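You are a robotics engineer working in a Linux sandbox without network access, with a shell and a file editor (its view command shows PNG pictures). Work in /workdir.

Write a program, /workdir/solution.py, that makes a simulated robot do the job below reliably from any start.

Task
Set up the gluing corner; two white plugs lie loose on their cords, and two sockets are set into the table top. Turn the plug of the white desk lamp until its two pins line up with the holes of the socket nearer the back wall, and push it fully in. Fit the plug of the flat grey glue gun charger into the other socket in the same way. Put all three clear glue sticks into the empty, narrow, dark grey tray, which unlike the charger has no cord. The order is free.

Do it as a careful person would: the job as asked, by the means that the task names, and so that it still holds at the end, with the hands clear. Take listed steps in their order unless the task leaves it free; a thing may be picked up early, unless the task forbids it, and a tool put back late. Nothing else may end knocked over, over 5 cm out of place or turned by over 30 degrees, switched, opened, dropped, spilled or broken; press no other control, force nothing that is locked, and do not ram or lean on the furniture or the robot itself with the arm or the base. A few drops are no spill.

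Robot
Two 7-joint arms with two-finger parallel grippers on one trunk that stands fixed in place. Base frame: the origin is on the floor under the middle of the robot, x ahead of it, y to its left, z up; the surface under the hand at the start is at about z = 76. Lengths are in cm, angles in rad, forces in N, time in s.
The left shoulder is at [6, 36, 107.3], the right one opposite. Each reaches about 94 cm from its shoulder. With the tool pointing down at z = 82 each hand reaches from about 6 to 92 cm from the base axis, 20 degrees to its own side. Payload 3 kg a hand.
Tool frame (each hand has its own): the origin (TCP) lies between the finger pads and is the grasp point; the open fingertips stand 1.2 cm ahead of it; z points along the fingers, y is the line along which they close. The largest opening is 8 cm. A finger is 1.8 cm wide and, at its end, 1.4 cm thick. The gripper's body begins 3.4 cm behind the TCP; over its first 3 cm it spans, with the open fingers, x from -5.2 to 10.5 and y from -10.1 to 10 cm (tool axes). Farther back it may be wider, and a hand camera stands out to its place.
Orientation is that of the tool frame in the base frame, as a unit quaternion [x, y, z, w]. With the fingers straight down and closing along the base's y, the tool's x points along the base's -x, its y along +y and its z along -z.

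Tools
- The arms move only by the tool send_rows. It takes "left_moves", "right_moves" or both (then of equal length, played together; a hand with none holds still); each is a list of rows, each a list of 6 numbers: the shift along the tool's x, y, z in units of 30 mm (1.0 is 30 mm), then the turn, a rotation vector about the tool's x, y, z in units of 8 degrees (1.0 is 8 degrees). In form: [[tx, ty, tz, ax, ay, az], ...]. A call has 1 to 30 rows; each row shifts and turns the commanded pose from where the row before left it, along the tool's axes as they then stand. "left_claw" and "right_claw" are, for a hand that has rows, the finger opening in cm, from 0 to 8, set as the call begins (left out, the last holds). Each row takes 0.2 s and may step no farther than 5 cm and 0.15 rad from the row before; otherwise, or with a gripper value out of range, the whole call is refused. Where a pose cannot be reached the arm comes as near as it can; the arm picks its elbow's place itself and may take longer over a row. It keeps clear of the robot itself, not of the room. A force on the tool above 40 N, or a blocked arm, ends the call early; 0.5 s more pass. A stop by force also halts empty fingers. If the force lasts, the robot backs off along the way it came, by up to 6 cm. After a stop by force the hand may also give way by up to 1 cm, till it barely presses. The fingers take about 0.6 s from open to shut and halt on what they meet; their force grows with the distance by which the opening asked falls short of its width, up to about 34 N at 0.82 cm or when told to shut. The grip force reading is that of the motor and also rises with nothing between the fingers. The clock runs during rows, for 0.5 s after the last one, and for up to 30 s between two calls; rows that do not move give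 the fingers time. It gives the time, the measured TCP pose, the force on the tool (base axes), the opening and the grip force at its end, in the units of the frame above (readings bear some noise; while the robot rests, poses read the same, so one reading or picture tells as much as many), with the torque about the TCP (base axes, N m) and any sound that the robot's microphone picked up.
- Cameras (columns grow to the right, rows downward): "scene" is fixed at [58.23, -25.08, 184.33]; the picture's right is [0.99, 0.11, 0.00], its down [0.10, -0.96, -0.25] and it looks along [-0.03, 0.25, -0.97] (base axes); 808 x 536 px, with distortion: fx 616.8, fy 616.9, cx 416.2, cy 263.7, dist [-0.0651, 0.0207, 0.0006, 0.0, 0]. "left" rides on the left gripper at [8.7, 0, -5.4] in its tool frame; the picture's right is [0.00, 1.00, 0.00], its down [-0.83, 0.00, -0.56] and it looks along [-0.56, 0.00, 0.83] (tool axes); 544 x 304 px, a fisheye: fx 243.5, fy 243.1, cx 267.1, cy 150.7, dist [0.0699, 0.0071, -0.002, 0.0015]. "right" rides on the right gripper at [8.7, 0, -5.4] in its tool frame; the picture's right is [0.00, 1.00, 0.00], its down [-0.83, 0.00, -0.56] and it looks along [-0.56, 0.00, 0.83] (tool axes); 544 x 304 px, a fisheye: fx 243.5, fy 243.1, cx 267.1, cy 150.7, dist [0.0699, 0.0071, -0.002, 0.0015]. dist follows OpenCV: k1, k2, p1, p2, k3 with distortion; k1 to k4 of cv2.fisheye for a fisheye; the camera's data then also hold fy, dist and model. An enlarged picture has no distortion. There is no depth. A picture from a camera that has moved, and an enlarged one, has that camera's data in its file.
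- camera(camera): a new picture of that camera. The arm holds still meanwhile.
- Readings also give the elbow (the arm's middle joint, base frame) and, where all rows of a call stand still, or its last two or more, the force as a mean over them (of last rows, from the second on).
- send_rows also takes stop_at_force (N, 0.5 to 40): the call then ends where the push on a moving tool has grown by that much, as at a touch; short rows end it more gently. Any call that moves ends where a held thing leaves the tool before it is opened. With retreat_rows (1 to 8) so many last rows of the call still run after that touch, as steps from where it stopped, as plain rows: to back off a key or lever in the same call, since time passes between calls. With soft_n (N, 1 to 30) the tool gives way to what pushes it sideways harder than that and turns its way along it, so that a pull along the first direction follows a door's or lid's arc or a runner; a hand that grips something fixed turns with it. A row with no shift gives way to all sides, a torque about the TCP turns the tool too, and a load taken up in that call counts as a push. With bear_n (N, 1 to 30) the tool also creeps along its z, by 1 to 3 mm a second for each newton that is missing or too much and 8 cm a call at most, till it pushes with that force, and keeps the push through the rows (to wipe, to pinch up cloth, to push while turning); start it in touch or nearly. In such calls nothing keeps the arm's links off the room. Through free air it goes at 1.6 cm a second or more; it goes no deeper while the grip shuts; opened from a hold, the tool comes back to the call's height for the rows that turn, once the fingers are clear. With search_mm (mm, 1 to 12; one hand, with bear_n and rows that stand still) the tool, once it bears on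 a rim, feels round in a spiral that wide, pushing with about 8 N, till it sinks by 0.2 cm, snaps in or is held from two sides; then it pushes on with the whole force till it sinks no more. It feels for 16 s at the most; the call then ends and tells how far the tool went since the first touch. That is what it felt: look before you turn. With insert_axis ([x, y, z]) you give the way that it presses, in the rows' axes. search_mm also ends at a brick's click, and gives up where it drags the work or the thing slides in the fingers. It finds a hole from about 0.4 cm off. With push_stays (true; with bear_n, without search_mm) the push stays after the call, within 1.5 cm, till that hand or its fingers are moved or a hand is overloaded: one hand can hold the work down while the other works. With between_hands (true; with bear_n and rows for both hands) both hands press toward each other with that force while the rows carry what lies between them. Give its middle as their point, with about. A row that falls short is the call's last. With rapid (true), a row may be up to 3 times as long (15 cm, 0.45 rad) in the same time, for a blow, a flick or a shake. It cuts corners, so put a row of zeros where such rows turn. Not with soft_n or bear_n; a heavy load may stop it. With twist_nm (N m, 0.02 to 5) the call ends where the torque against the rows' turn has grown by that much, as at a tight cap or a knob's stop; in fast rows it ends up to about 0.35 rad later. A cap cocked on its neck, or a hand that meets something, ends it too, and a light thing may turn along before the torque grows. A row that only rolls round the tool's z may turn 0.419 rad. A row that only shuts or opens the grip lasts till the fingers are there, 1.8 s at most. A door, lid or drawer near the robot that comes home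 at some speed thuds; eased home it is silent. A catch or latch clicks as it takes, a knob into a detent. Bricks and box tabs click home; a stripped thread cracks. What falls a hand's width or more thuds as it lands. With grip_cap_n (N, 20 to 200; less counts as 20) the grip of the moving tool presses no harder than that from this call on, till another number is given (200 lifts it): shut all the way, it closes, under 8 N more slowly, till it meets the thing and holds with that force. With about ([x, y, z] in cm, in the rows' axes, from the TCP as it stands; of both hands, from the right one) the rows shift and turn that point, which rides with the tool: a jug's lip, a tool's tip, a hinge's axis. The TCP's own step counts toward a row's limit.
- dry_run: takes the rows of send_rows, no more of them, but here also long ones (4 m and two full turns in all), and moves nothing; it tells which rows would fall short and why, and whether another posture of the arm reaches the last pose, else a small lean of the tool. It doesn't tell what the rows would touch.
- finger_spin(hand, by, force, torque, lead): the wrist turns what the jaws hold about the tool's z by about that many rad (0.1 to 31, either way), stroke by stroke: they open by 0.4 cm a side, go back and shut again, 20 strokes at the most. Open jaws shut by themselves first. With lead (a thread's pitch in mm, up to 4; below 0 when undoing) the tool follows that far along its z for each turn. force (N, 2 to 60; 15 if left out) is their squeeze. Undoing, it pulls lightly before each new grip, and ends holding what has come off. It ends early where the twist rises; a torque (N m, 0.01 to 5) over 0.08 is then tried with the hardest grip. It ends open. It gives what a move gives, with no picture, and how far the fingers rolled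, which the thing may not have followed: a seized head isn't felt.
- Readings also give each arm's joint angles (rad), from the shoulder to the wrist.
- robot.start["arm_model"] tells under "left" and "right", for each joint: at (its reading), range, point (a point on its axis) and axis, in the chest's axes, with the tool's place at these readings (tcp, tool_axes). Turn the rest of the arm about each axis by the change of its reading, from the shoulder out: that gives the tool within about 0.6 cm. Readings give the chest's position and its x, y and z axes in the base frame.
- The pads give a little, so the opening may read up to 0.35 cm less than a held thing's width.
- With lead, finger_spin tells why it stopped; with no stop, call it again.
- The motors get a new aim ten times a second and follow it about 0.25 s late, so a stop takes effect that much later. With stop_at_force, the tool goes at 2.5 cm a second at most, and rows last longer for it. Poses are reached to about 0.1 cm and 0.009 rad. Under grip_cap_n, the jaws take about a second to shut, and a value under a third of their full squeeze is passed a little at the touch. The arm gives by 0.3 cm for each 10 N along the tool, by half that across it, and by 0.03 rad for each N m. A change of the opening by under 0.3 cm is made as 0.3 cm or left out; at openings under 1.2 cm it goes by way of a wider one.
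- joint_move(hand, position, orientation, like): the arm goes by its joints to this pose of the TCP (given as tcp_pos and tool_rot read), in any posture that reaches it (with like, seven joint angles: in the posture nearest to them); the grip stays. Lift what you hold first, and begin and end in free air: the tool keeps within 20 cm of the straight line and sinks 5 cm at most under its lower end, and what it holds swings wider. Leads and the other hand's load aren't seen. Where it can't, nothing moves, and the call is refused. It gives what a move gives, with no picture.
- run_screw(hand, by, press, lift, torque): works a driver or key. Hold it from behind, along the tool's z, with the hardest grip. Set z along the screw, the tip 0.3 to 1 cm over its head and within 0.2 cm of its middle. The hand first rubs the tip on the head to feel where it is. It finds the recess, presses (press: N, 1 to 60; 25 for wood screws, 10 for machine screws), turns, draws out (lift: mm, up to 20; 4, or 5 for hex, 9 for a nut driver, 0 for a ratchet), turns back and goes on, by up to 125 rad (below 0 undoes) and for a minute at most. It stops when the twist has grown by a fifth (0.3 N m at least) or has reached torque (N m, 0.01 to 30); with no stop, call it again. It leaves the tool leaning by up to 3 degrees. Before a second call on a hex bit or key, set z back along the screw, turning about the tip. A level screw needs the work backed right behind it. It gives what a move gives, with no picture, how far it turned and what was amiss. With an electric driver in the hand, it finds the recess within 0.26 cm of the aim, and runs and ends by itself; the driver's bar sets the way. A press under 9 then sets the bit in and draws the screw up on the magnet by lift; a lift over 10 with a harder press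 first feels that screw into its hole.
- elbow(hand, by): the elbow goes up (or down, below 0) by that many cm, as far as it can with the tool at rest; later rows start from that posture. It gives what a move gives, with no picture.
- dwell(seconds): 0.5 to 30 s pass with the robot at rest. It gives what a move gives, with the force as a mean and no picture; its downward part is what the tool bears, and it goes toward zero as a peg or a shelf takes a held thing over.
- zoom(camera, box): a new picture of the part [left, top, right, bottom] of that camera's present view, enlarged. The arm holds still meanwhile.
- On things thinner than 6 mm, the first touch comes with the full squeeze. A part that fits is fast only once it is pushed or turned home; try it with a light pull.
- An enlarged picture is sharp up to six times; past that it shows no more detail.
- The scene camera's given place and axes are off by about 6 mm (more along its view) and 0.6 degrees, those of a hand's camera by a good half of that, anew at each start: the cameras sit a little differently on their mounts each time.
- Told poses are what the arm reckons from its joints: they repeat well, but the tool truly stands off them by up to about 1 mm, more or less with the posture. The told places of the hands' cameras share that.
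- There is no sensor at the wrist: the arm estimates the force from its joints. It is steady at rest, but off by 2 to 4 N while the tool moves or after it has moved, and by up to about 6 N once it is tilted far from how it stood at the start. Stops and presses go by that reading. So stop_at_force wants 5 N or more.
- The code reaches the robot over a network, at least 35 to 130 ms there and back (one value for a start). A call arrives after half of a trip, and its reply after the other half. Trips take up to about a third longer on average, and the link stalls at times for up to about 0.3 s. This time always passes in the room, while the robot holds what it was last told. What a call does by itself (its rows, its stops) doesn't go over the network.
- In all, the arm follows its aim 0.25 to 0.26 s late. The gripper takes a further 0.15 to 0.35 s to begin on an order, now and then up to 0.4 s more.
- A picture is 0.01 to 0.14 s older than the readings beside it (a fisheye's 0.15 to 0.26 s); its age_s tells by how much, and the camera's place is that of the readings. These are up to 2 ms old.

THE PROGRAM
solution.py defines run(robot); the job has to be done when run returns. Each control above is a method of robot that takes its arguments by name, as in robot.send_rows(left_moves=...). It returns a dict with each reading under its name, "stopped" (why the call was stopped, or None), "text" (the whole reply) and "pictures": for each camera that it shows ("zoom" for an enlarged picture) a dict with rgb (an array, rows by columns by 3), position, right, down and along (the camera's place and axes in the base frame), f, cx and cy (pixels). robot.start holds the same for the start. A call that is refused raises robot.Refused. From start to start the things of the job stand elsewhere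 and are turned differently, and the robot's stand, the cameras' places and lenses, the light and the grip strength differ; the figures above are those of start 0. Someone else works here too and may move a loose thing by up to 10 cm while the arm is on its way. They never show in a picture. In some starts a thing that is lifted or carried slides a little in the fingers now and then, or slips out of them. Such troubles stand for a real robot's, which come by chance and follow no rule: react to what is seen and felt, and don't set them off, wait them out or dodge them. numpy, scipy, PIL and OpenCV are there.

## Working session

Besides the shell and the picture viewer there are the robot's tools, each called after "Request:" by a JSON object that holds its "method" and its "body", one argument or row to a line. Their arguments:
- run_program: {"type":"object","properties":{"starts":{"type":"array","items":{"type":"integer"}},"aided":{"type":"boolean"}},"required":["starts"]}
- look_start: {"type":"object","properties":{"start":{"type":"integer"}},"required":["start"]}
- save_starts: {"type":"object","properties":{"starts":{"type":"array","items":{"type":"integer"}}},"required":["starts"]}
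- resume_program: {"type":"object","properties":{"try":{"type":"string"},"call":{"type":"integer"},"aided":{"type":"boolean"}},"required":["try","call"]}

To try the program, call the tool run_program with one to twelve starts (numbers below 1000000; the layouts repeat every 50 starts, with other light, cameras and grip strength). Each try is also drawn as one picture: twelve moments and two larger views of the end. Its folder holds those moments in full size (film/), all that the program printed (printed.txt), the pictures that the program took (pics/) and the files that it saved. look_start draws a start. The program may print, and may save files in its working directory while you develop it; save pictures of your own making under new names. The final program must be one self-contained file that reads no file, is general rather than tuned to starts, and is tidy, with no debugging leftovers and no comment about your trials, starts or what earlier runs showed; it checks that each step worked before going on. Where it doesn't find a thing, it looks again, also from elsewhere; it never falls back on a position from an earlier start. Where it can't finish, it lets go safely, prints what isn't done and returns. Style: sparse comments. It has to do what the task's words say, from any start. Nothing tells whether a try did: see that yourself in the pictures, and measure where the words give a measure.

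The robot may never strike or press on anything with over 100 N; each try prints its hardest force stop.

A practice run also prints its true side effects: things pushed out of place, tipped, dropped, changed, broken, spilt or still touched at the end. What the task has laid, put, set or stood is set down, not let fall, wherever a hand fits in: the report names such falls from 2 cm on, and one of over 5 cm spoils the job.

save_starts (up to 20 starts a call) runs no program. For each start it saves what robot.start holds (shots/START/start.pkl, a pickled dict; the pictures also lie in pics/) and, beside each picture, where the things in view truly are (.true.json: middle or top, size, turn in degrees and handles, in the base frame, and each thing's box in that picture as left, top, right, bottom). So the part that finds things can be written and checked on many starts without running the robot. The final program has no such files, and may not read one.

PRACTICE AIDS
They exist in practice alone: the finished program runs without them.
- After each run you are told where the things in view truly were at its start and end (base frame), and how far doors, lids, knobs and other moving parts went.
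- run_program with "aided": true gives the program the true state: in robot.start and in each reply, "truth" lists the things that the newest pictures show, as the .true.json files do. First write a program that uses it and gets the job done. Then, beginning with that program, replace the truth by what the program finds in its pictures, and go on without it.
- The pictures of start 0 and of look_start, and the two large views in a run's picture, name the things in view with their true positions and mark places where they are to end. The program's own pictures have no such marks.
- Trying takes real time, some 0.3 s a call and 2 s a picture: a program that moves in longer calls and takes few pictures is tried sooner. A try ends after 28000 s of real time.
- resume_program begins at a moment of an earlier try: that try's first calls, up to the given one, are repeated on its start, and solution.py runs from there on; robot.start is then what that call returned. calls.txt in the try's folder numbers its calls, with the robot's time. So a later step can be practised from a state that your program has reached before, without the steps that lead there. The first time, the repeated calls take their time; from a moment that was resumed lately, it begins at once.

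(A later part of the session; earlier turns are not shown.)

Request:
{"method": "run_program", "body": {
  "starts": [651,652,659,668,682,688,693,694,695,698,661,655],
  "aided": true
}}

```text
start 651: the program ran to its end; ended at 413 s after 218 calls; force stops 0; side effects: none; picture: runs/075_start651/film.png
truly, at the start (base frame, cm): glue gun charger plug middle [60.4, -2.7, 78.1], turned -10.0 degrees; socket middle [79.6, -22.7, 75.8], turned -131.0 degrees; craft lamp plug middle [95.3, -23.3, 78.1], turned -178.0 degrees; socket middle [94.3, -35.6, 75.8], turned -131.0 degrees; hot glue stick middle [81.7, 26.7, 76.3], turned 104.0 degrees; glue stick tray top [68.2, 33.5, 76.2], turned -127.0 degrees; hot glue stick middle [55.3, -4.5, 76.3], turned 150.0 degrees; hot glue stick middle [58.1, 24.1, 76.3], turned -74.0 degrees; polishing cloth middle [54.0, -48.4, 88.3], its own corners [[53.0, -30.1, 88.3], [36.2, -48.5, 88.3], [54.7, -65.7, 88.3], [71.5, -47.2, 88.4]], 100% lying open; glue gun charger cord middle [66.7, -7.5, 77.1]; spray paint button middle [78.0, -51.9, 104.4], slid to -0.0 (shut 0.0, open 0.2); silver spray paint middle [78.0, -51.9, 95.8], turned -131.0 degrees; glue stick tray middle [68.2, 33.5, 76.9], turned -127.0 degrees; glue gun charger middle [81.7, -6.6, 77.0], turned 171.0 degrees; spray bottle middle [68.0, -61.7, 101.5], turned -131.0 degrees
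truly, at the end (base frame, cm): glue gun charger plug middle [79.6, -22.7, 77.2], turned 49.0 degrees; socket middle [79.6, -22.7, 75.8], turned -131.0 degrees; craft lamp plug middle [94.3, -35.6, 77.2], turned -131.0 degrees; socket middle [94.3, -35.6, 75.8], turned -131.0 degrees; hot glue stick middle [81.7, 26.7, 76.3], turned 104.0 degrees; glue stick tray top [68.2, 33.5, 76.2], turned -127.0 degrees; hot glue stick middle [55.3, -4.5, 76.3], turned 150.0 degrees; hot glue stick middle [58.1, 24.1, 76.3], turned -74.0 degrees; polishing cloth middle [54.0, -48.4, 88.3], its own corners [[53.0, -30.1, 88.3], [36.2, -48.5, 88.3], [54.7, -65.7, 88.3], [71.5, -47.2, 88.4]], 100% lying open; spray bottle middle [68.0, -61.7, 101.5], turned -131.0 degrees; thread spool middle [56.0, -75.8, 98.6], turned 29.0 degrees; second left findings cabinet drawer middle [58.1, -77.6, 105.5], slid to 0.0 (shut 0.0, open 12.5); top craft chest drawer middle [43.0, -63.8, 74.9], slid to 0.0 (shut 0.0, open 34.3); thread spool middle [56.0, -75.8, 91.3], turned -131.0 degrees; third left findings cabinet drawer middle [58.1, -77.6, 98.2], slid to 0.0 (shut 0.0, open 12.5); acrylic ice crystal middle [49.7, -83.0, 104.5], turned 6.0 degrees
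truly, parts that move: spray paint button slides from 0 (shut) to 2 (open) mm: -0 at the start, -0 to -0 on the way, -0 at the end; lamp key slides from 0 (shut) to 2 (open) mm: -0 at the start, -0 to -0 on the way, -0 at the end; top craft chest drawer slides from 0 (shut) to 343 (open) mm: 0 at the start, 0 to 0 on the way, 0 at the end; second left findings cabinet drawer slides from 0 (shut) to 125 (open) mm: 0 at the start, 0 to 0 on the way, 0 at the end; third left findings cabinet drawer slides from 0 (shut) to 125 (open) mm: 0 at the start, 0 to 0 on the way, 0 at the end

start 652: the program ran to its end; ended at 219 s after 117 calls; force stops 0; side effects: none; picture: runs/075_start652/film.png
truly, at the start (base frame, cm): glue gun charger plug middle [79.3, -26.6, 78.1], turned 95.0 degrees; socket middle [71.6, -22.1, 75.8], turned -97.0 degrees; craft lamp plug middle [92.2, -16.7, 78.1], turned -158.0 degrees; socket middle [90.9, -24.3, 75.8], turned -97.0 degrees; hot glue stick middle [29.6, 26.9, 76.3], turned 158.0 degrees; glue stick tray top [38.2, 4.5, 76.2], turned 117.0 degrees; hot glue stick middle [29.0, -8.4, 76.3], turned -57.0 degrees; hot glue stick middle [25.9, 5.3, 76.3], turned 130.0 degrees; silicone glue mat middle [60.3, 22.1, 76.1], turned -94.0 degrees; glue stick tray middle [38.2, 4.5, 76.9], turned 117.0 degrees; polishing cloth middle [65.0, -57.7, 88.3], its own corners [[53.8, -43.2, 88.3], [50.5, -67.9, 88.3], [75.5, -71.6, 88.3], [78.8, -46.9, 88.4]], 100% lying open; lamp arm middle [87.8, 23.0, 117.2], turned to -60.0 degrees (shut -60.0, open 60.0); spray paint button middle [86.8, -47.0, 104.4], slid to -0.0 (shut 0.0, open 0.2); silver spray paint middle [86.8, -47.0, 95.8], turned -97.0 degrees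; lamp key middle [86.1, 1.4, 78.0], slid to -0.0 (shut 0.0, open 0.2); spray bottle trigger middle [84.6, -57.2, 110.5], turned to -0.0 degrees (shut 0.0, open 20.0)
truly, at the end (base frame, cm): glue gun charger plug middle [71.6, -22.0, 77.2], turned 83.0 degrees; socket middle [71.6, -22.1, 75.8], turned -97.0 degrees; craft lamp plug middle [90.9, -24.3, 77.2], turned -97.0 degrees; socket middle [90.9, -24.3, 75.8], turned -97.0 degrees; hot glue stick middle [29.6, 26.9, 76.3], turned 158.0 degrees; glue stick tray top [38.2, 4.5, 76.2], turned 117.0 degrees; hot glue stick middle [29.0, -8.4, 76.3], turned -57.0 degrees; hot glue stick middle [25.9, 5.3, 76.3], turned 130.0 degrees; glue gun trigger middle [42.5, 47.5, 83.6], slid to -0.0 (shut 0.0, open 0.8); cordless glue gun middle [42.3, 45.6, 82.4], turned -97.0 degrees; jewelled butterfly candle holder middle [65.6, 56.5, 77.8], turned 147.0 degrees; polishing cloth middle [65.0, -57.7, 88.3], its own corners [[53.8, -43.2, 88.3], [50.5, -67.9, 88.3], [75.5, -71.6, 88.3], [78.8, -46.9, 88.4]], 100% lying open; four-stone rhinestone strip middle [61.7, 64.7, 76.1], turned 99.0 degrees; four-stone rhinestone strip middle [62.3, 65.0, 76.1], turned 101.0 degrees; four-stone rhinestone strip middle [63.9, 65.4, 76.1], turned 95.0 degrees; large rhinestone sheet middle [65.4, 66.3, 76.0], turned -79.0 degrees
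truly, parts that move: lamp arm turns from -60 (shut) to 60 (open) degrees: -60 at the start, -60 to -60 on the way, -60 at the end; spray paint button slides from 0 (shut) to 2 (open) mm: -0 at the start, -0 to -0 on the way, -0 at the end; lamp key slides from 0 (shut) to 2 (open) mm: -0 at the start, -0 to -0 on the way, -0 at the end; spray bottle trigger turns from 0 (shut) to 20 (open) degrees: -0 at the start, -0 to -0 on the way, -0 at the end; glue gun trigger slides from 0 (shut) to 8 (open) mm: -0 at the start, -0 to -0 on the way, -0 at the end

start 659: the program ran to its end; ended at 236 s after 116 calls; force stops 0; side effects: gun dock tipped; picture: runs/075_start659/film.png
truly, at the start (base frame, cm): glue gun charger plug middle [50.3, -7.0, 78.1], turned -146.0 degrees; socket middle [73.8, -31.9, 75.8], turned -129.0 degrees; craft lamp plug middle [96.1, -38.9, 78.1], turned 124.0 degrees; socket middle [88.9, -44.1, 75.8], turned -129.0 degrees; hot glue stick middle [69.6, 40.6, 76.3], turned -97.0 degrees; glue stick tray top [65.6, 5.6, 76.2], turned -51.0 degrees; hot glue stick middle [41.8, 6.8, 76.3], turned -132.0 degrees; hot glue stick middle [62.0, 23.2, 76.3], turned -5.0 degrees; glue gun charger middle [54.0, -21.0, 77.0], turned 107.0 degrees; glue stick tray middle [65.6, 5.6, 76.9], turned -51.0 degrees; glue gun charger cord middle [48.9, -7.4, 76.9]; glue gun switch middle [87.4, 43.9, 89.1], slid to 0.0 (shut 0.0, open 0.7); silicone glue mat middle [87.8, 11.5, 76.1], turned -127.0 degrees; glue gun trigger middle [86.2, 42.4, 83.6], slid to -0.0 (shut 0.0, open 0.8); polishing cloth middle [49.2, -58.6, 88.3], its own corners [[47.5, -40.3, 88.3], [31.5, -59.5, 88.3], [50.7, -75.9, 88.3], [66.7, -56.7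, 88.4]], 100% lying open; cordless glue gun middle [85.0, 41.0, 82.4], turned -129.0 degrees
truly, at the end (base frame, cm): glue gun charger plug middle [73.8, -31.9, 77.2], turned 51.0 degrees; socket middle [73.8, -31.9, 75.8], turned -129.0 degrees; craft lamp plug middle [88.9, -44.1, 77.2], turned 51.0 degrees; socket middle [88.9, -44.1, 75.8], turned -129.0 degrees; hot glue stick middle [69.6, 40.6, 76.3], turned -97.0 degrees; glue stick tray top [65.6, 5.6, 76.2], turned -51.0 degrees; hot glue stick middle [41.8, 6.8, 76.3], turned -132.0 degrees; hot glue stick middle [62.0, 23.2, 76.3], turned -5.0 degrees; polishing cloth middle [49.2, -58.6, 88.3], its own corners [[47.5, -40.3, 88.3], [31.5, -59.5, 88.3], [50.7, -75.9, 88.3], [66.7, -56.7, 88.4]], 100% lying open; spray paint button middle [73.3, -61.1, 104.4], slid to -0.0 (shut 0.0, open 0.2); spray bottle trigger middle [66.0, -68.5, 110.5], turned to -0.0 degrees (shut 0.0, open 20.0); silver spray paint middle [73.3, -61.1, 95.8], turned -129.0 degrees; spray bottle middle [63.7, -71.4, 101.5], turned -129.0 degrees
truly, parts that move: glue gun switch slides from 0 (shut) to 7 (open) mm: 0 at the start, 0 to 0 on the way, 0 at the end; glue gun trigger slides from 0 (shut) to 8 (open) mm: -0 at the start, -0 to -0 on the way, -0 at the end; spray paint button slides from 0 (shut) to 2 (open) mm: -0 at the start, -0 to -0 on the way, -0 at the end; spray bottle trigger turns from 0 (shut) to 20 (open) degrees: -0 at the start, -0 to -0 on the way, -0 at the end; top craft chest drawer slides from 0 (shut) to 343 (open) mm: 0 at the start, 0 to 0 on the way, 0 at the end; second left findings cabinet drawer slides from 0 (shut) to 125 (open) mm: 0 at the start, 0 to 0 on the way, 0 at the end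; lamp key slides from 0 (shut) to 2 (open) mm: -0 at the start, -0 to -0 on the way, -0 at the end; third left findings cabinet drawer slides from 0 (shut) to 125 (open) mm: 0 at the start, 0 to 0 on the way, 0 at the end
Setback (lamp): the thing cannot be carried there in this grasp

start 668: the program ran to its end; ended at 848 s after 357 calls; force stops 0; side effects: none; picture: runs/075_start668/film.png
truly, at the start (base frame, cm): glue gun charger plug middle [84.7, -25.9, 78.1], turned 154.0 degrees; socket middle [72.7, -25.3, 75.8], turned -132.0 degrees; craft lamp plug middle [80.2, -10.6, 78.1], turned 43.0 degrees; socket middle [87.3, -38.3, 75.8], turned -132.0 degrees; hot glue stick middle [60.5, 19.8, 76.3], turned 35.0 degrees; glue stick tray top [64.9, 10.9, 76.2], turned 72.0 degrees; hot glue stick middle [50.4, 5.7, 76.3], turned -71.0 degrees; hot glue stick middle [61.3, 31.6, 76.3], turned -16.0 degrees; thread spool middle [48.6, -78.1, 98.6], turned 28.0 degrees; thread spool middle [42.1, -85.4, 98.6], turned 68.0 degrees; third left findings cabinet drawer middle [50.7, -80.0, 98.2], slid to 0.0 (shut 0.0, open 12.5); thread spool middle [42.1, -85.4, 91.3], turned -92.0 degrees; bottom left findings cabinet drawer middle [50.7, -80.0, 90.9], slid to 0.0 (shut 0.0, open 12.5); third second findings cabinet drawer middle [44.3, -87.2, 98.2], slid to 0.0 (shut 0.0, open 12.5); polishing cloth middle [46.9, -50.7, 88.3], its own corners [[46.1, -32.4, 88.3], [29.1, -50.7, 88.3], [47.5, -68.1, 88.3], [64.4, -49.7, 88.4]], 100% lying open; second second findings cabinet drawer middle [44.3, -87.2, 105.5], slid to 0.0 (shut 0.0, open 12.5)
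truly, at the end (base frame, cm): glue gun charger plug middle [72.8, -25.3, 77.2], turned 48.0 degrees; socket middle [72.7, -25.3, 75.8], turned -132.0 degrees; craft lamp plug middle [87.3, -38.3, 77.2], turned -132.0 degrees; socket middle [87.3, -38.3, 75.8], turned -132.0 degrees; hot glue stick middle [60.5, 19.8, 76.3], turned 35.0 degrees; glue stick tray top [64.9, 10.9, 76.2], turned 72.0 degrees; hot glue stick middle [50.4, 5.7, 76.3], turned -71.0 degrees; hot glue stick middle [61.3, 31.6, 76.3], turned -16.0 degrees; polishing cloth middle [46.9, -50.7, 88.3], its own corners [[46.1, -32.4, 88.3], [29.1, -50.7, 88.3], [47.5, -68.1, 88.3], [64.4, -49.7, 88.4]], 100% lying open; spray bottle trigger middle [63.2, -61.5, 110.5], turned to -0.0 degrees (shut 0.0, open 20.0); spray bottle middle [60.7, -64.2, 101.5], turned -132.0 degrees; spray paint button middle [70.8, -54.5, 104.4], slid to -0.0 (shut 0.0, open 0.2); acrylic ice crystal middle [48.5, -78.1, 104.5], turned -168.0 degrees; top craft chest drawer middle [35.8, -66.0, 74.9], slid to 0.0 (shut 0.0, open 34.3); thread spool middle [48.6, -78.1, 98.6], turned 28.0 degrees; silver spray paint middle [70.8, -54.5, 95.8], turned -132.0 degrees
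truly, parts that move: third left findings cabinet drawer slides from 0 (shut) to 125 (open) mm: 0 at the start, 0 to 0 on the way, 0 at the end; bottom left findings cabinet drawer slides from 0 (shut) to 125 (open) mm: 0 at the start, 0 to 0 on the way, 0 at the end; third second findings cabinet drawer slides from 0 (shut) to 125 (open) mm: 0 at the start, 0 to 0 on the way, 0 at the end; second second findings cabinet drawer slides from 0 (shut) to 125 (open) mm: 0 at the start, 0 to 0 on the way, 0 at the end; spray paint button slides from 0 (shut) to 2 (open) mm: -0 at the start, -0 to -0 on the way, -0 at the end; spray bottle trigger turns from 0 (shut) to 20 (open) degrees: -0 at the start, -0 to -0 on the way, -0 at the end; top craft chest drawer slides from 0 (shut) to 343 (open) mm: 0 at the start, 0 to 0 on the way, 0 at the end; lamp key slides from 0 (shut) to 2 (open) mm: -0 at the start, -0 to -0 on the way, -0 at the end
Setback (lamp): the thing slipped out
Setback (lamp): the thing slipped out
Setback (lamp): the cord cannot be reached
Setback (lamp): the thing cannot be carried there in this grasp

start 682: the program ran to its end; ended at 930 s after 369 calls; force stops 0; side effects: none; picture: runs/075_start682/film.png
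truly, at the start (base frame, cm): glue gun charger plug middle [84.4, -9.8, 78.1], turned 56.0 degrees; socket middle [73.9, -15.4, 75.8], turned -92.0 degrees; craft lamp plug middle [97.4, -6.0, 78.1], turned -68.0 degrees; socket middle [93.4, -16.0, 75.8], turned -92.0 degrees; hot glue stick middle [40.2, 8.0, 76.3], turned 5.0 degrees; glue stick tray top [29.7, 20.7, 76.2], turned -110.0 degrees; hot glue stick middle [46.2, -6.8, 76.3], turned -5.0 degrees; hot glue stick middle [38.9, 24.9, 76.3], turned -92.0 degrees; silicone glue mat middle [58.8, 27.6, 76.1], turned -89.0 degrees; polishing cloth middle [70.6, -51.5, 88.3], its own corners [[58.2, -38.1, 88.3], [57.1, -63.0, 88.3], [82.3, -64.4, 88.3], [83.4, -39.5, 88.4]], 100% lying open; glue stick tray middle [29.7, 20.7, 76.9], turned -110.0 degrees; glue gun charger middle [72.9, -1.7, 77.0], turned -36.0 degrees; lamp arm middle [86.0, 30.9, 117.2], turned to -60.0 degrees (shut -60.0, open 60.0); glue gun switch middle [38.8, 53.1, 89.1], slid to 0.0 (shut 0.0, open 0.7); glue gun charger cord middle [84.4, -10.6, 77.2]; silver spray paint middle [91.3, -38.9, 95.8], turned -92.0 degrees
truly, at the end (base frame, cm): glue gun charger plug middle [73.9, -15.4, 77.2], turned -91.0 degrees; socket middle [73.9, -15.4, 75.8], turned -92.0 degrees; craft lamp plug middle [93.4, -16.0, 77.2], turned -92.0 degrees; socket middle [93.4, -16.0, 75.8], turned -92.0 degrees; hot glue stick middle [40.2, 8.0, 76.3], turned 5.0 degrees; glue stick tray top [29.7, 20.7, 76.2], turned -110.0 degrees; hot glue stick middle [46.2, -6.8, 76.3], turned -5.0 degrees; hot glue stick middle [38.9, 24.9, 76.3], turned -92.0 degrees; glue gun switch middle [38.8, 53.1, 89.1], slid to 0.0 (shut 0.0, open 0.7); cordless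 glue gun middle [38.7, 49.3, 82.4], turned -92.0 degrees; polishing cloth middle [70.6, -51.5, 88.3], its own corners [[58.2, -38.1, 88.3], [57.1, -63.0, 88.3], [82.3, -64.4, 88.3], [83.4, -39.5, 88.4]], 100% lying open; jewelled butterfly candle holder middle [61.0, 62.2, 77.8], turned 152.0 degrees; silicone glue mat middle [58.8, 27.6, 76.1], turned -89.0 degrees; glue stick tray middle [29.7, 20.7, 76.9], turned -110.0 degrees; large rhinestone sheet middle [59.8, 72.0, 76.0], turned -74.0 degrees
truly, parts that move: lamp arm turns from -60 (shut) to 60 (open) degrees: -60 at the start, -60 to -60 on the way, -60 at the end; glue gun switch slides from 0 (shut) to 7 (open) mm: 0 at the start, 0 to 0 on the way, 0 at the end; spray paint button slides from 0 (shut) to 2 (open) mm: -0 at the start, -0 to -0 on the way, -0 at the end; lamp key slides from 0 (shut) to 2 (open) mm: -0 at the start, -0 to -0 on the way, -0 at the end; top craft chest drawer slides from 0 (shut) to 343 (open) mm: 0 at the start, 0 to 0 on the way, 0 at the end; spray bottle trigger turns from 0 (shut) to 20 (open) degrees: -0 at the start, -0 to -0 on the way, -0 at the end
Setback (lamp): the cord cannot be reached
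Setback (lamp): the fingers came down on something

start 688: the program ran to its end; ended at 193 s after 107 calls; force stops 0; side effects: none; picture: runs/075_start688/film.png
truly, at the start (base frame, cm): glue gun charger plug middle [84.0, -14.4, 78.1], turned 97.0 degrees; socket middle [74.7, -25.7, 75.8], turned -129.0 degrees; craft lamp plug middle [86.9, -6.8, 78.1], turned 37.0 degrees; socket middle [90.0, -37.9, 75.8], turned -129.0 degrees; hot glue stick middle [65.7, 24.1, 76.3], turned -175.0 degrees; glue stick tray top [62.8, 9.6, 76.2], turned 51.0 degrees; hot glue stick middle [52.7, -11.5, 76.3], turned 10.0 degrees; hot glue stick middle [53.5, 28.9, 76.3], turned -158.0 degrees; spray paint button middle [74.4, -54.9, 104.4], slid to -0.0 (shut 0.0, open 0.2); polishing cloth middle [50.3, -52.5, 88.3], its own corners [[48.5, -34.3, 88.3], [32.6, -53.5, 88.3], [51.9, -69.8, 88.3], [67.8, -50.6, 88.4]], 100% lying open; silver spray paint middle [74.4, -54.9, 95.8], turned -129.0 degrees; glue stick tray middle [62.8, 9.6, 76.9], turned 51.0 degrees; spray bottle trigger middle [67.2, -62.4, 110.5], turned to -0.0 degrees (shut 0.0, open 20.0); spray bottle middle [64.9, -65.2, 101.5], turned -129.0 degrees
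truly, at the end (base frame, cm): glue gun charger plug middle [74.7, -25.7, 77.2], turned -128.0 degrees; socket middle [74.7, -25.7, 75.8], turned -129.0 degrees; craft lamp plug middle [90.0, -37.8, 77.2], turned 52.0 degrees; socket middle [90.0, -37.9, 75.8], turned -129.0 degrees; hot glue stick middle [65.7, 24.1, 76.3], turned -175.0 degrees; glue stick tray top [62.8, 9.6, 76.2], turned 51.0 degrees; hot glue stick middle [52.7, -11.5, 76.3], turned 10.0 degrees; hot glue stick middle [53.5, 28.9, 76.3], turned -158.0 degrees; polishing cloth middle [50.3, -52.5, 88.3], its own corners [[48.5, -34.3, 88.3], [32.6, -53.5, 88.3], [51.9, -69.8, 88.3], [67.8, -50.6, 88.4]], 100% lying open; spray bottle trigger middle [67.2, -62.4, 110.5], turned to -0.0 degrees (shut 0.0, open 20.0); spray paint button middle [74.4, -54.9, 104.4], slid to -0.0 (shut 0.0, open 0.2); spray bottle middle [64.9, -65.2, 101.5], turned -129.0 degrees; silver spray paint middle [74.4, -54.9, 95.8], turned -129.0 degrees
truly, parts that move: spray paint button slides from 0 (shut) to 2 (open) mm: -0 at the start, -0 to -0 on the way, -0 at the end; spray bottle trigger turns from 0 (shut) to 20 (open) degrees: -0 at the start, -0 to -0 on the way, -0 at the end; top craft chest drawer slides from 0 (shut) to 343 (open) mm: 0 at the start, 0 to 0 on the way, 0 at the end; second left findings cabinet drawer slides from 0 (shut) to 125 (open) mm: 0 at the start, 0 to 0 on the way, 0 at the end; third left findings cabinet drawer slides from 0 (shut) to 125 (open) mm: 0 at the start, 0 to 0 on the way, 0 at the end; lamp key slides from 0 (shut) to 2 (open) mm: -0 at the start, -0 to -0 on the way, -0 at the end

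start 693: the program ran to its end; ended at 380 s after 193 calls; force stops 0; side effects: none; picture: runs/075_start693/film.png
truly, at the start (base frame, cm): glue gun charger plug middle [83.9, -17.1, 78.1], turned 15.0 degrees; socket middle [76.0, -23.4, 75.8], turned -96.0 degrees; craft lamp plug middle [79.7, -10.5, 78.1], turned -1.0 degrees; socket middle [95.4, -25.6, 75.8], turned -96.0 degrees; hot glue stick middle [36.6, 29.9, 76.3], turned 62.0 degrees; glue stick tray top [45.1, -3.0, 76.2], turned 14.0 degrees; hot glue stick middle [48.6, -24.3, 76.3], turned 84.0 degrees; hot glue stick middle [33.5, 4.4, 76.3], turned -103.0 degrees; silicone glue mat middle [64.6, 20.7, 76.1], turned -94.0 degrees; glue stick tray middle [45.1, -3.0, 76.9], turned 14.0 degrees; lamp arm middle [92.0, 21.7, 117.2], turned to -60.0 degrees (shut -60.0, open 60.0); glue gun charger middle [83.2, -3.0, 77.0], turned -85.0 degrees; polishing cloth middle [69.6, -59.1, 88.3], its own corners [[58.3, -44.6, 88.3], [55.1, -69.4, 88.3], [80.1, -72.9, 88.3], [83.3, -48.2, 88.4]], 100% lying open; lamp key middle [90.4, 0.1, 78.0], slid to -0.0 (shut 0.0, open 0.2); glue gun trigger middle [46.7, 46.0, 83.6], slid to -0.0 (shut 0.0, open 0.8); plain butterfly candle holder middle [94.0, 19.8, 81.4], turned -104.0 degrees
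truly, at the end (base frame, cm): glue gun charger plug middle [76.0, -23.4, 77.2], turned 83.0 degrees; socket middle [76.0, -23.4, 75.8], turned -96.0 degrees; craft lamp plug middle [95.4, -25.6, 77.2], turned 84.0 degrees; socket middle [95.4, -25.6, 75.8], turned -96.0 degrees; hot glue stick middle [36.6, 29.9, 76.3], turned 62.0 degrees; glue stick tray top [45.1, -3.0, 76.2], turned 14.0 degrees; hot glue stick middle [48.6, -24.3, 76.3], turned 84.0 degrees; hot glue stick middle [33.5, 4.4, 76.3], turned -103.0 degrees; glue gun trigger middle [46.7, 46.0, 83.6], slid to -0.0 (shut 0.0, open 0.8); cordless glue gun middle [46.4, 44.1, 82.4], turned -96.0 degrees; polishing cloth middle [69.6, -59.1, 88.3], its own corners [[58.3, -44.6, 88.3], [55.1, -69.4, 88.3], [80.1, -72.9, 88.3], [83.3, -48.2, 88.4]], 100% lying open; three-stone rhinestone strip middle [63.0, 60.8, 76.1], turned -150.0 degrees; jewelled butterfly candle holder middle [69.8, 55.1, 77.8], turned 148.0 degrees; four-stone rhinestone strip middle [65.8, 63.3, 76.1], turned 99.0 degrees; four-stone rhinestone strip middle [66.4, 63.5, 76.1], turned 101.0 degrees; four-stone rhinestone strip middle [66.9, 63.7, 76.1], turned 99.0 degrees
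truly, parts that move: lamp arm turns from -60 (shut) to 60 (open) degrees: -60 at the start, -60 to -60 on the way, -60 at the end; lamp key slides from 0 (shut) to 2 (open) mm: -0 at the start, -0 to -0 on the way, -0 at the end; glue gun trigger slides from 0 (shut) to 8 (open) mm: -0 at the start, -0 to -0 on the way, -0 at the end
Setback (charger): the fingers came down on something
Setback (charger): the thing cannot be carried there in this grasp

start 694: the program ran to its end; ended at 393 s after 194 calls; force stops 0; side effects: none; picture: runs/075_start694/film.png
truly, at the start (base frame, cm): glue gun charger plug middle [65.0, -15.7, 78.1], turned 150.0 degrees; socket middle [73.6, -34.4, 75.8], turned -132.0 degrees; craft lamp plug middle [95.0, -37.6, 78.1], turned 152.0 degrees; socket middle [88.1, -47.4, 75.8], turned -132.0 degrees; hot glue stick middle [68.5, 32.4, 76.3], turned 175.0 degrees; glue stick tray top [66.5, 1.8, 76.2], turned -18.0 degrees; hot glue stick middle [44.9, 5.6, 76.3], turned 114.0 degrees; hot glue stick middle [63.0, 17.5, 76.3], turned 135.0 degrees; glue stick tray middle [66.5, 1.8, 76.9], turned -18.0 degrees; polishing cloth middle [47.7, -59.8, 88.3], its own corners [[46.9, -41.5, 88.3], [30.0, -59.9, 88.3], [48.4, -77.2, 88.3], [65.2, -58.8, 88.4]], 100% lying open; glue gun charger middle [75.5, -0.6, 78.3], turned -152.0 degrees; glue gun charger cord middle [69.4, -9.2, 77.7]; spray paint button middle [71.7, -63.5, 104.4], slid to -0.0 (shut 0.0, open 0.2); silver spray paint middle [71.7, -63.5, 95.8], turned -132.0 degrees
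truly, at the end (base frame, cm): glue gun charger plug middle [73.6, -34.4, 77.2], turned -132.0 degrees; socket middle [73.6, -34.4, 75.8], turned -132.0 degrees; craft lamp plug middle [88.1, -47.4, 77.2], turned -132.0 degrees; socket middle [88.1, -47.4, 75.8], turned -132.0 degrees; hot glue stick middle [68.5, 32.4, 76.3], turned 175.0 degrees; glue stick tray top [66.4, 1.7, 76.2], turned -18.0 degrees; hot glue stick middle [44.9, 5.6, 76.3], turned 114.0 degrees; hot glue stick middle [63.0, 17.5, 76.3], turned 135.0 degrees; polishing cloth middle [47.7, -59.8, 88.3], its own corners [[46.9, -41.5, 88.3], [30.0, -59.9, 88.3], [48.4, -77.2, 88.3], [65.2, -58.8, 88.4]], 100% lying open; spray bottle trigger middle [64.1, -70.6, 110.5], turned to -0.0 degrees (shut 0.0, open 20.0); spray bottle middle [61.6, -73.3, 101.5], turned -132.0 degrees; spray paint button middle [71.7, -63.5, 104.4], slid to -0.0 (shut 0.0, open 0.2); silver spray paint middle [71.7, -63.5, 95.8], turned -132.0 degrees; acrylic ice crystal middle [49.4, -87.3, 104.5], turned -168.0 degrees; thread spool middle [49.5, -87.3, 98.6], turned 28.0 degrees; top craft chest drawer middle [36.7, -75.2, 74.9], slid to 0.0 (shut 0.0, open 34.3)
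truly, parts that move: spray paint button slides from 0 (shut) to 2 (open) mm: -0 at the start, -0 to -0 on the way, -0 at the end; spray bottle trigger turns from 0 (shut) to 20 (open) degrees: -0 at the start, -0 to -0 on the way, -0 at the end; top craft chest drawer slides from 0 (shut) to 343 (open) mm: 0 at the start, 0 to 0 on the way, 0 at the end; second left findings cabinet drawer slides from 0 (shut) to 125 (open) mm: 0 at the start, 0 to 0 on the way, 0 at the end; third left findings cabinet drawer slides from 0 (shut) to 125 (open) mm: 0 at the start, 0 to 0 on the way, 0 at the end; lamp key slides from 0 (shut) to 2 (open) mm: -0 at the start, -0 to -0 on the way, -0 at the end
Setback (charger): the thing slipped out

start 695: the program ran to its end; ended at 396 s after 220 calls; force stops 0; side effects: none; picture: runs/075_start695/film.png
truly, at the start (base frame, cm): glue gun charger plug middle [73.8, -46.8, 78.1], turned 30.0 degrees; socket middle [67.0, -41.7, 75.8], turned -131.0 degrees; craft lamp plug middle [92.2, -46.8, 78.1], turned -62.0 degrees; socket middle [81.7, -54.4, 75.8], turned -131.0 degrees; hot glue stick middle [66.3, 18.4, 76.3], turned 131.0 degrees; glue stick tray top [56.9, -7.4, 76.2], turned 174.0 degrees; hot glue stick middle [49.9, -20.9, 76.3], turned -69.0 degrees; hot glue stick middle [47.8, -1.0, 76.3], turned 51.0 degrees; polishing cloth middle [41.6, -67.5, 88.3], its own corners [[40.4, -49.2, 88.3], [23.8, -67.9, 88.3], [42.5, -84.9, 88.3], [59.1, -66.3, 88.4]], 100% lying open; glue stick tray middle [56.9, -7.4, 76.9], turned 174.0 degrees; thread spool middle [43.8, -94.9, 98.6], turned 29.0 degrees; second left findings cabinet drawer middle [45.9, -96.8, 105.5], slid to 0.0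 (shut 0.0, open 12.5); acrylic ice crystal middle [37.6, -102.2, 104.5], turned 6.0 degrees; thread spool middle [37.5, -102.3, 98.6], turned 69.0 degrees; thread spool middle [43.8, -94.9, 91.3], turned -131.0 degrees; third left findings cabinet drawer middle [45.9, -96.8, 98.2], slid to 0.0 (shut 0.0, open 12.5)
truly, at the end (base frame, cm): glue gun charger plug middle [67.0, -41.7, 77.2], turned -131.0 degrees; socket middle [67.0, -41.7, 75.8], turned -131.0 degrees; craft lamp plug middle [81.7, -54.4, 77.2], turned 49.0 degrees; socket middle [81.7, -54.4, 75.8], turned -131.0 degrees; hot glue stick middle [66.3, 18.4, 76.3], turned 131.0 degrees; glue stick tray top [56.9, -7.4, 76.2], turned 174.0 degrees; hot glue stick middle [49.9, -20.9, 76.3], turned -69.0 degrees; hot glue stick middle [47.8, -1.0, 76.3], turned 51.0 degrees; polishing cloth middle [41.6, -67.5, 88.3], its own corners [[40.4, -49.2, 88.3], [23.8, -67.9, 88.3], [42.5, -84.9, 88.3], [59.1, -66.3, 88.4]], 100% lying open; silver spray paint middle [65.6, -70.8, 95.8], turned -131.0 degrees; spray bottle middle [55.7, -80.8, 101.5], turned -131.0 degrees; glue gun charger cord middle [61.7, -38.4, 77.2]; glue gun charger middle [62.6, -25.9, 77.0], turned -111.0 degrees
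truly, parts that move: second left findings cabinet drawer slides from 0 (shut) to 125 (open) mm: 0 at the start, 0 to 0 on the way, 0 at the end; third left findings cabinet drawer slides from 0 (shut) to 125 (open) mm: 0 at the start, 0 to 0 on the way, 0 at the end; lamp key slides from 0 (shut) to 2 (open) mm: -0 at the start, -0 to -0 on the way, -0 at the end; top craft chest drawer slides from 0 (shut) to 343 (open) mm: 0 at the start, 0 to 0 on the way, 0 at the end
Setback (charger): the plug does not go fully in

start 698: the program ran to its end; ended at 266 s after 143 calls; force stops 0; side effects: none; picture: runs/075_start698/film.png
truly, at the start (base frame, cm): glue gun charger plug middle [79.8, -26.4, 77.9], turned 43.0 degrees; socket middle [72.1, -28.6, 75.8], turned -94.0 degrees; craft lamp plug middle [78.2, -35.8, 78.1], turned 81.0 degrees; socket middle [91.5, -30.0, 75.8], turned -94.0 degrees; hot glue stick middle [46.2, 19.8, 76.3], turned -102.0 degrees; glue stick tray top [37.8, -8.0, 76.2], turned 144.0 degrees; hot glue stick middle [51.1, -10.4, 76.3], turned -142.0 degrees; hot glue stick middle [26.0, 2.2, 76.3], turned -24.0 degrees; craft lamp middle [68.6, -51.9, 108.2], turned 53.0 degrees; silicone glue mat middle [58.7, 14.9, 76.1], turned -92.0 degrees; lamp key middle [72.4, -55.2, 90.4], slid to -0.0 (shut 0.0, open 0.2); polishing cloth middle [67.3, -64.6, 88.3], its own corners [[55.5, -50.6, 88.3], [53.3, -75.5, 88.3], [78.4, -77.9, 88.3], [80.5, -53.1, 88.4]], 100% lying open; plain butterfly candle holder middle [88.1, 15.4, 81.4], turned -102.0 degrees; craft lamp cord middle [79.7, -40.5, 83.1]; glue gun switch middle [39.8, 41.3, 89.1], slid to 0.0 (shut 0.0, open 0.7); glue gun charger middle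 [78.7, -11.2, 77.0], turned -82.0 degrees
truly, at the end (base frame, cm): glue gun charger plug middle [72.1, -28.6, 77.2], turned 86.0 degrees; socket middle [72.1, -28.6, 75.8], turned -94.0 degrees; craft lamp plug middle [91.5, -30.0, 77.2], turned -94.0 degrees; socket middle [91.5, -30.0, 75.8], turned -94.0 degrees; hot glue stick middle [46.2, 19.8, 76.3], turned -102.0 degrees; glue stick tray top [37.8, -8.0, 76.2], turned 144.0 degrees; hot glue stick middle [51.1, -10.4, 76.3], turned -142.0 degrees; hot glue stick middle [26.0, 2.2, 76.3], turned -24.0 degrees; glue gun switch middle [39.8, 41.3, 89.1], slid to 0.0 (shut 0.0, open 0.7); glue gun trigger middle [39.7, 39.4, 83.6], slid to -0.0 (shut 0.0, open 0.8); cordless glue gun middle [39.5, 37.5, 82.4], turned -94.0 degrees; craft lamp middle [70.5, -48.5, 108.1], turned 55.0 degrees; three-stone rhinestone strip middle [55.3, 54.9, 76.1], turned -148.0 degrees; jewelled butterfly candle holder middle [62.3, 49.5, 77.8], turned 150.0 degrees; four-stone rhinestone strip middle [58.0, 57.6, 76.1], turned 102.0 degrees; polishing cloth middle [67.3, -64.6, 88.3], its own corners [[55.5, -50.6, 88.3], [53.3, -75.5, 88.3], [78.4, -77.9, 88.3], [80.5, -53.1, 88.4]], 100% lying open
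truly, parts that move: lamp key slides from 0 (shut) to 2 (open) mm: -0 at the start, -0 to -0 on the way, -0 at the end; glue gun switch slides from 0 (shut) to 7 (open) mm: 0 at the start, 0 to 0 on the way, 0 at the end; spray paint button slides from 0 (shut) to 2 (open) mm: -0 at the start, -0 to -0 on the way, -0 at the end; glue gun trigger slides from 0 (shut) to 8 (open) mm: -0 at the start, -0 to -0 on the way, -0 at the end
Setback (lamp): the thing cannot be carried there in this grasp

start 661: the program ran to its end; ended at 358 s after 184 calls; force stops 0; side effects: none; picture: runs/075_start661/film.png
truly, at the start (base frame, cm): glue gun charger plug middle [88.6, -23.1, 78.1], turned 55.0 degrees; socket middle [75.1, -31.7, 75.8], turned -140.0 degrees; craft lamp plug middle [97.7, -38.5, 78.1], turned 105.0 degrees; socket middle [87.7, -46.6, 75.8], turned -140.0 degrees; hot glue stick middle [92.6, 29.8, 76.3], turned 141.0 degrees; glue stick tray top [77.4, 14.1, 76.2], turned 21.0 degrees; hot glue stick middle [66.1, 5.1, 76.3], turned -159.0 degrees; hot glue stick middle [74.8, 32.3, 76.3], turned -51.0 degrees; polishing cloth middle [46.0, -53.2, 88.3], its own corners [[47.7, -34.9, 88.3], [28.4, -50.7, 88.3], [44.1, -70.4, 88.3], [63.4, -54.7, 88.4]], 100% lying open; spray paint button middle [69.1, -60.3, 104.4], slid to -0.0 (shut 0.0, open 0.2); glue stick tray middle [77.4, 14.1, 76.9], turned 21.0 degrees; silver spray paint middle [69.1, -60.3, 95.8], turned -140.0 degrees; spray bottle trigger middle [60.6, -66.1, 110.5], turned to -0.0 degrees (shut 0.0, open 20.0); glue gun charger middle [78.7, -40.5, 77.1], turned 52.0 degrees; spray bottle middle [57.7, -68.5, 101.5], turned -140.0 degrees
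truly, at the end (base frame, cm): glue gun charger plug middle [75.2, -31.7, 77.2], turned -140.0 degrees; socket middle [75.1, -31.7, 75.8], turned -140.0 degrees; craft lamp plug middle [87.7, -46.6, 77.2], turned 40.0 degrees; socket middle [87.7, -46.6, 75.8], turned -140.0 degrees; hot glue stick middle [92.6, 29.8, 76.3], turned 141.0 degrees; glue stick tray top [77.4, 14.1, 76.2], turned 21.0 degrees; hot glue stick middle [66.1, 5.1, 76.3], turned -159.0 degrees; hot glue stick middle [74.8, 32.3, 76.3], turned -51.0 degrees; polishing cloth middle [46.0, -53.2, 88.3], its own corners [[47.7, -34.9, 88.3], [28.4, -50.7, 88.3], [44.1, -70.4, 88.3], [63.4, -54.7, 88.4]], 100% lying open; spray bottle trigger middle [60.6, -66.1, 110.5], turned to -0.0 degrees (shut 0.0, open 20.0); spray bottle middle [57.7, -68.5, 101.5], turned -140.0 degrees; spray paint button middle [69.1, -60.3, 104.4], slid to -0.0 (shut 0.0, open 0.2); acrylic ice crystal middle [43.6, -80.6, 104.5], turned -176.0 degrees; silver spray paint middle [69.1, -60.3, 95.8], turned -140.0 degrees; thread spool middle [43.8, -80.6, 98.6], turned 20.0 degrees; second left findings cabinet drawer middle [45.6, -82.7, 105.5], slid to 0.0 (shut 0.0, open 12.5)
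truly, parts that move: spray paint button slides from 0 (shut) to 2 (open) mm: -0 at the start, -0 to -0 on the way, -0 at the end; spray bottle trigger turns from 0 (shut) to 20 (open) degrees: -0 at the start, -0 to -0 on the way, -0 at the end; third left findings cabinet drawer slides from 0 (shut) to 125 (open) mm: 0 at the start, 0 to 0 on the way, 0 at the end; top craft chest drawer slides from 0 (shut) to 343 (open) mm: 0 at the start, 0 to 0 on the way, 0 at the end; bottom left findings cabinet drawer slides from 0 (shut) to 125 (open) mm: 0 at the start, 0 to 0 on the way, 0 at the end; lamp key slides from 0 (shut) to 2 (open) mm: -0 at the start, -0 to -0 on the way, -0 at the end; second left findings cabinet drawer slides from 0 (shut) to 125 (open) mm: 0 at the start, 0 to 0 on the way, 0 at the end
Setback (lamp): the thing cannot be carried there in this grasp

start 655: the program ran to its end; ended at 527 s after 272 calls; force stops 0; side effects: none; picture: runs/075_start655/film.png
truly, at the start (base frame, cm): glue gun charger plug middle [67.6, 2.4, 78.1], turned 169.0 degrees; socket middle [74.8, -17.0, 75.8], turned -87.0 degrees; craft lamp plug middle [85.9, -12.5, 78.0], turned -101.0 degrees; socket middle [94.2, -15.9, 75.8], turned -87.0 degrees; hot glue stick middle [42.0, 3.2, 76.3], turned 132.0 degrees; glue stick tray top [29.7, 18.9, 76.2], turned 108.0 degrees; hot glue stick middle [27.6, -10.4, 76.3], turned -132.0 degrees; hot glue stick middle [41.2, 20.8, 76.3], turned -51.0 degrees; silicone glue mat middle [56.1, 24.7, 76.1], turned -84.0 degrees; glue stick tray middle [29.7, 18.9, 76.9], turned 108.0 degrees; glue gun switch middle [34.2, 48.5, 89.1], slid to 0.0 (shut 0.0, open 0.7); glue gun trigger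 middle [34.3, 46.6, 83.6], slid to -0.0 (shut 0.0, open 0.8); glue gun charger cord middle [73.3, 3.8, 77.1]; lamp arm middle [83.1, 30.2, 117.2], turned to -60.0 degrees (shut -60.0, open 60.0); cordless glue gun middle [34.4, 44.7, 82.4], turned -87.0 degrees; plain butterfly candle holder middle [85.3, 28.7, 81.4], turned -95.0 degrees
truly, at the end (base frame, cm): glue gun charger plug middle [74.8, -17.0, 77.2], turned -87.0 degrees; socket middle [74.8, -17.0, 75.8], turned -87.0 degrees; craft lamp plug middle [94.2, -15.9, 77.3], turned 93.0 degrees; socket middle [94.2, -15.9, 75.8], turned -87.0 degrees; hot glue stick middle [42.0, 3.2, 76.3], turned 132.0 degrees; glue stick tray top [29.7, 18.9, 76.2], turned 108.0 degrees; hot glue stick middle [27.6, -10.4, 76.3], turned -132.0 degrees; hot glue stick middle [41.2, 20.8, 76.3], turned -51.0 degrees; glue gun switch middle [34.2, 48.5, 89.1], slid to 0.0 (shut 0.0, open 0.7); glue gun trigger middle [34.3, 46.6, 83.6], slid to -0.0 (shut 0.0, open 0.8); cordless glue gun middle [34.4, 44.7, 82.4], turned -87.0 degrees; jewelled butterfly candle holder middle [55.5, 59.4, 77.8], turned 157.0 degrees; three-stone rhinestone strip middle [47.9, 63.9, 76.1], turned -141.0 degrees; four-stone rhinestone strip middle [50.9, 64.9, 76.1], turned 109.0 degrees; four-stone rhinestone strip middle [50.3, 66.9, 76.1], turned 109.0 degrees; four-stone rhinestone strip middle [50.8, 67.2, 76.1], turned 111.0 degrees
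truly, parts that move: glue gun switch slides from 0 (shut) to 7 (open) mm: 0 at the start, 0 to 0 on the way, 0 at the end; glue gun trigger slides from 0 (shut) to 8 (open) mm: -0 at the start, -0 to -0 on the way, -0 at the end; lamp arm turns from -60 (shut) to 60 (open) degrees: -60 at the start, -60 to -60 on the way, -60 at the end; spray paint button slides from 0 (shut) to 2 (open) mm: -0 at the start, -0 to -0 on the way, -0 at the end; lamp key slides from 0 (shut) to 2 (open) mm: -0 at the start, -0 to -0 on the way, -0 at the end
Setback (lamp): the cord cannot be reached
Setback (lamp): the plug stands on its cord
```

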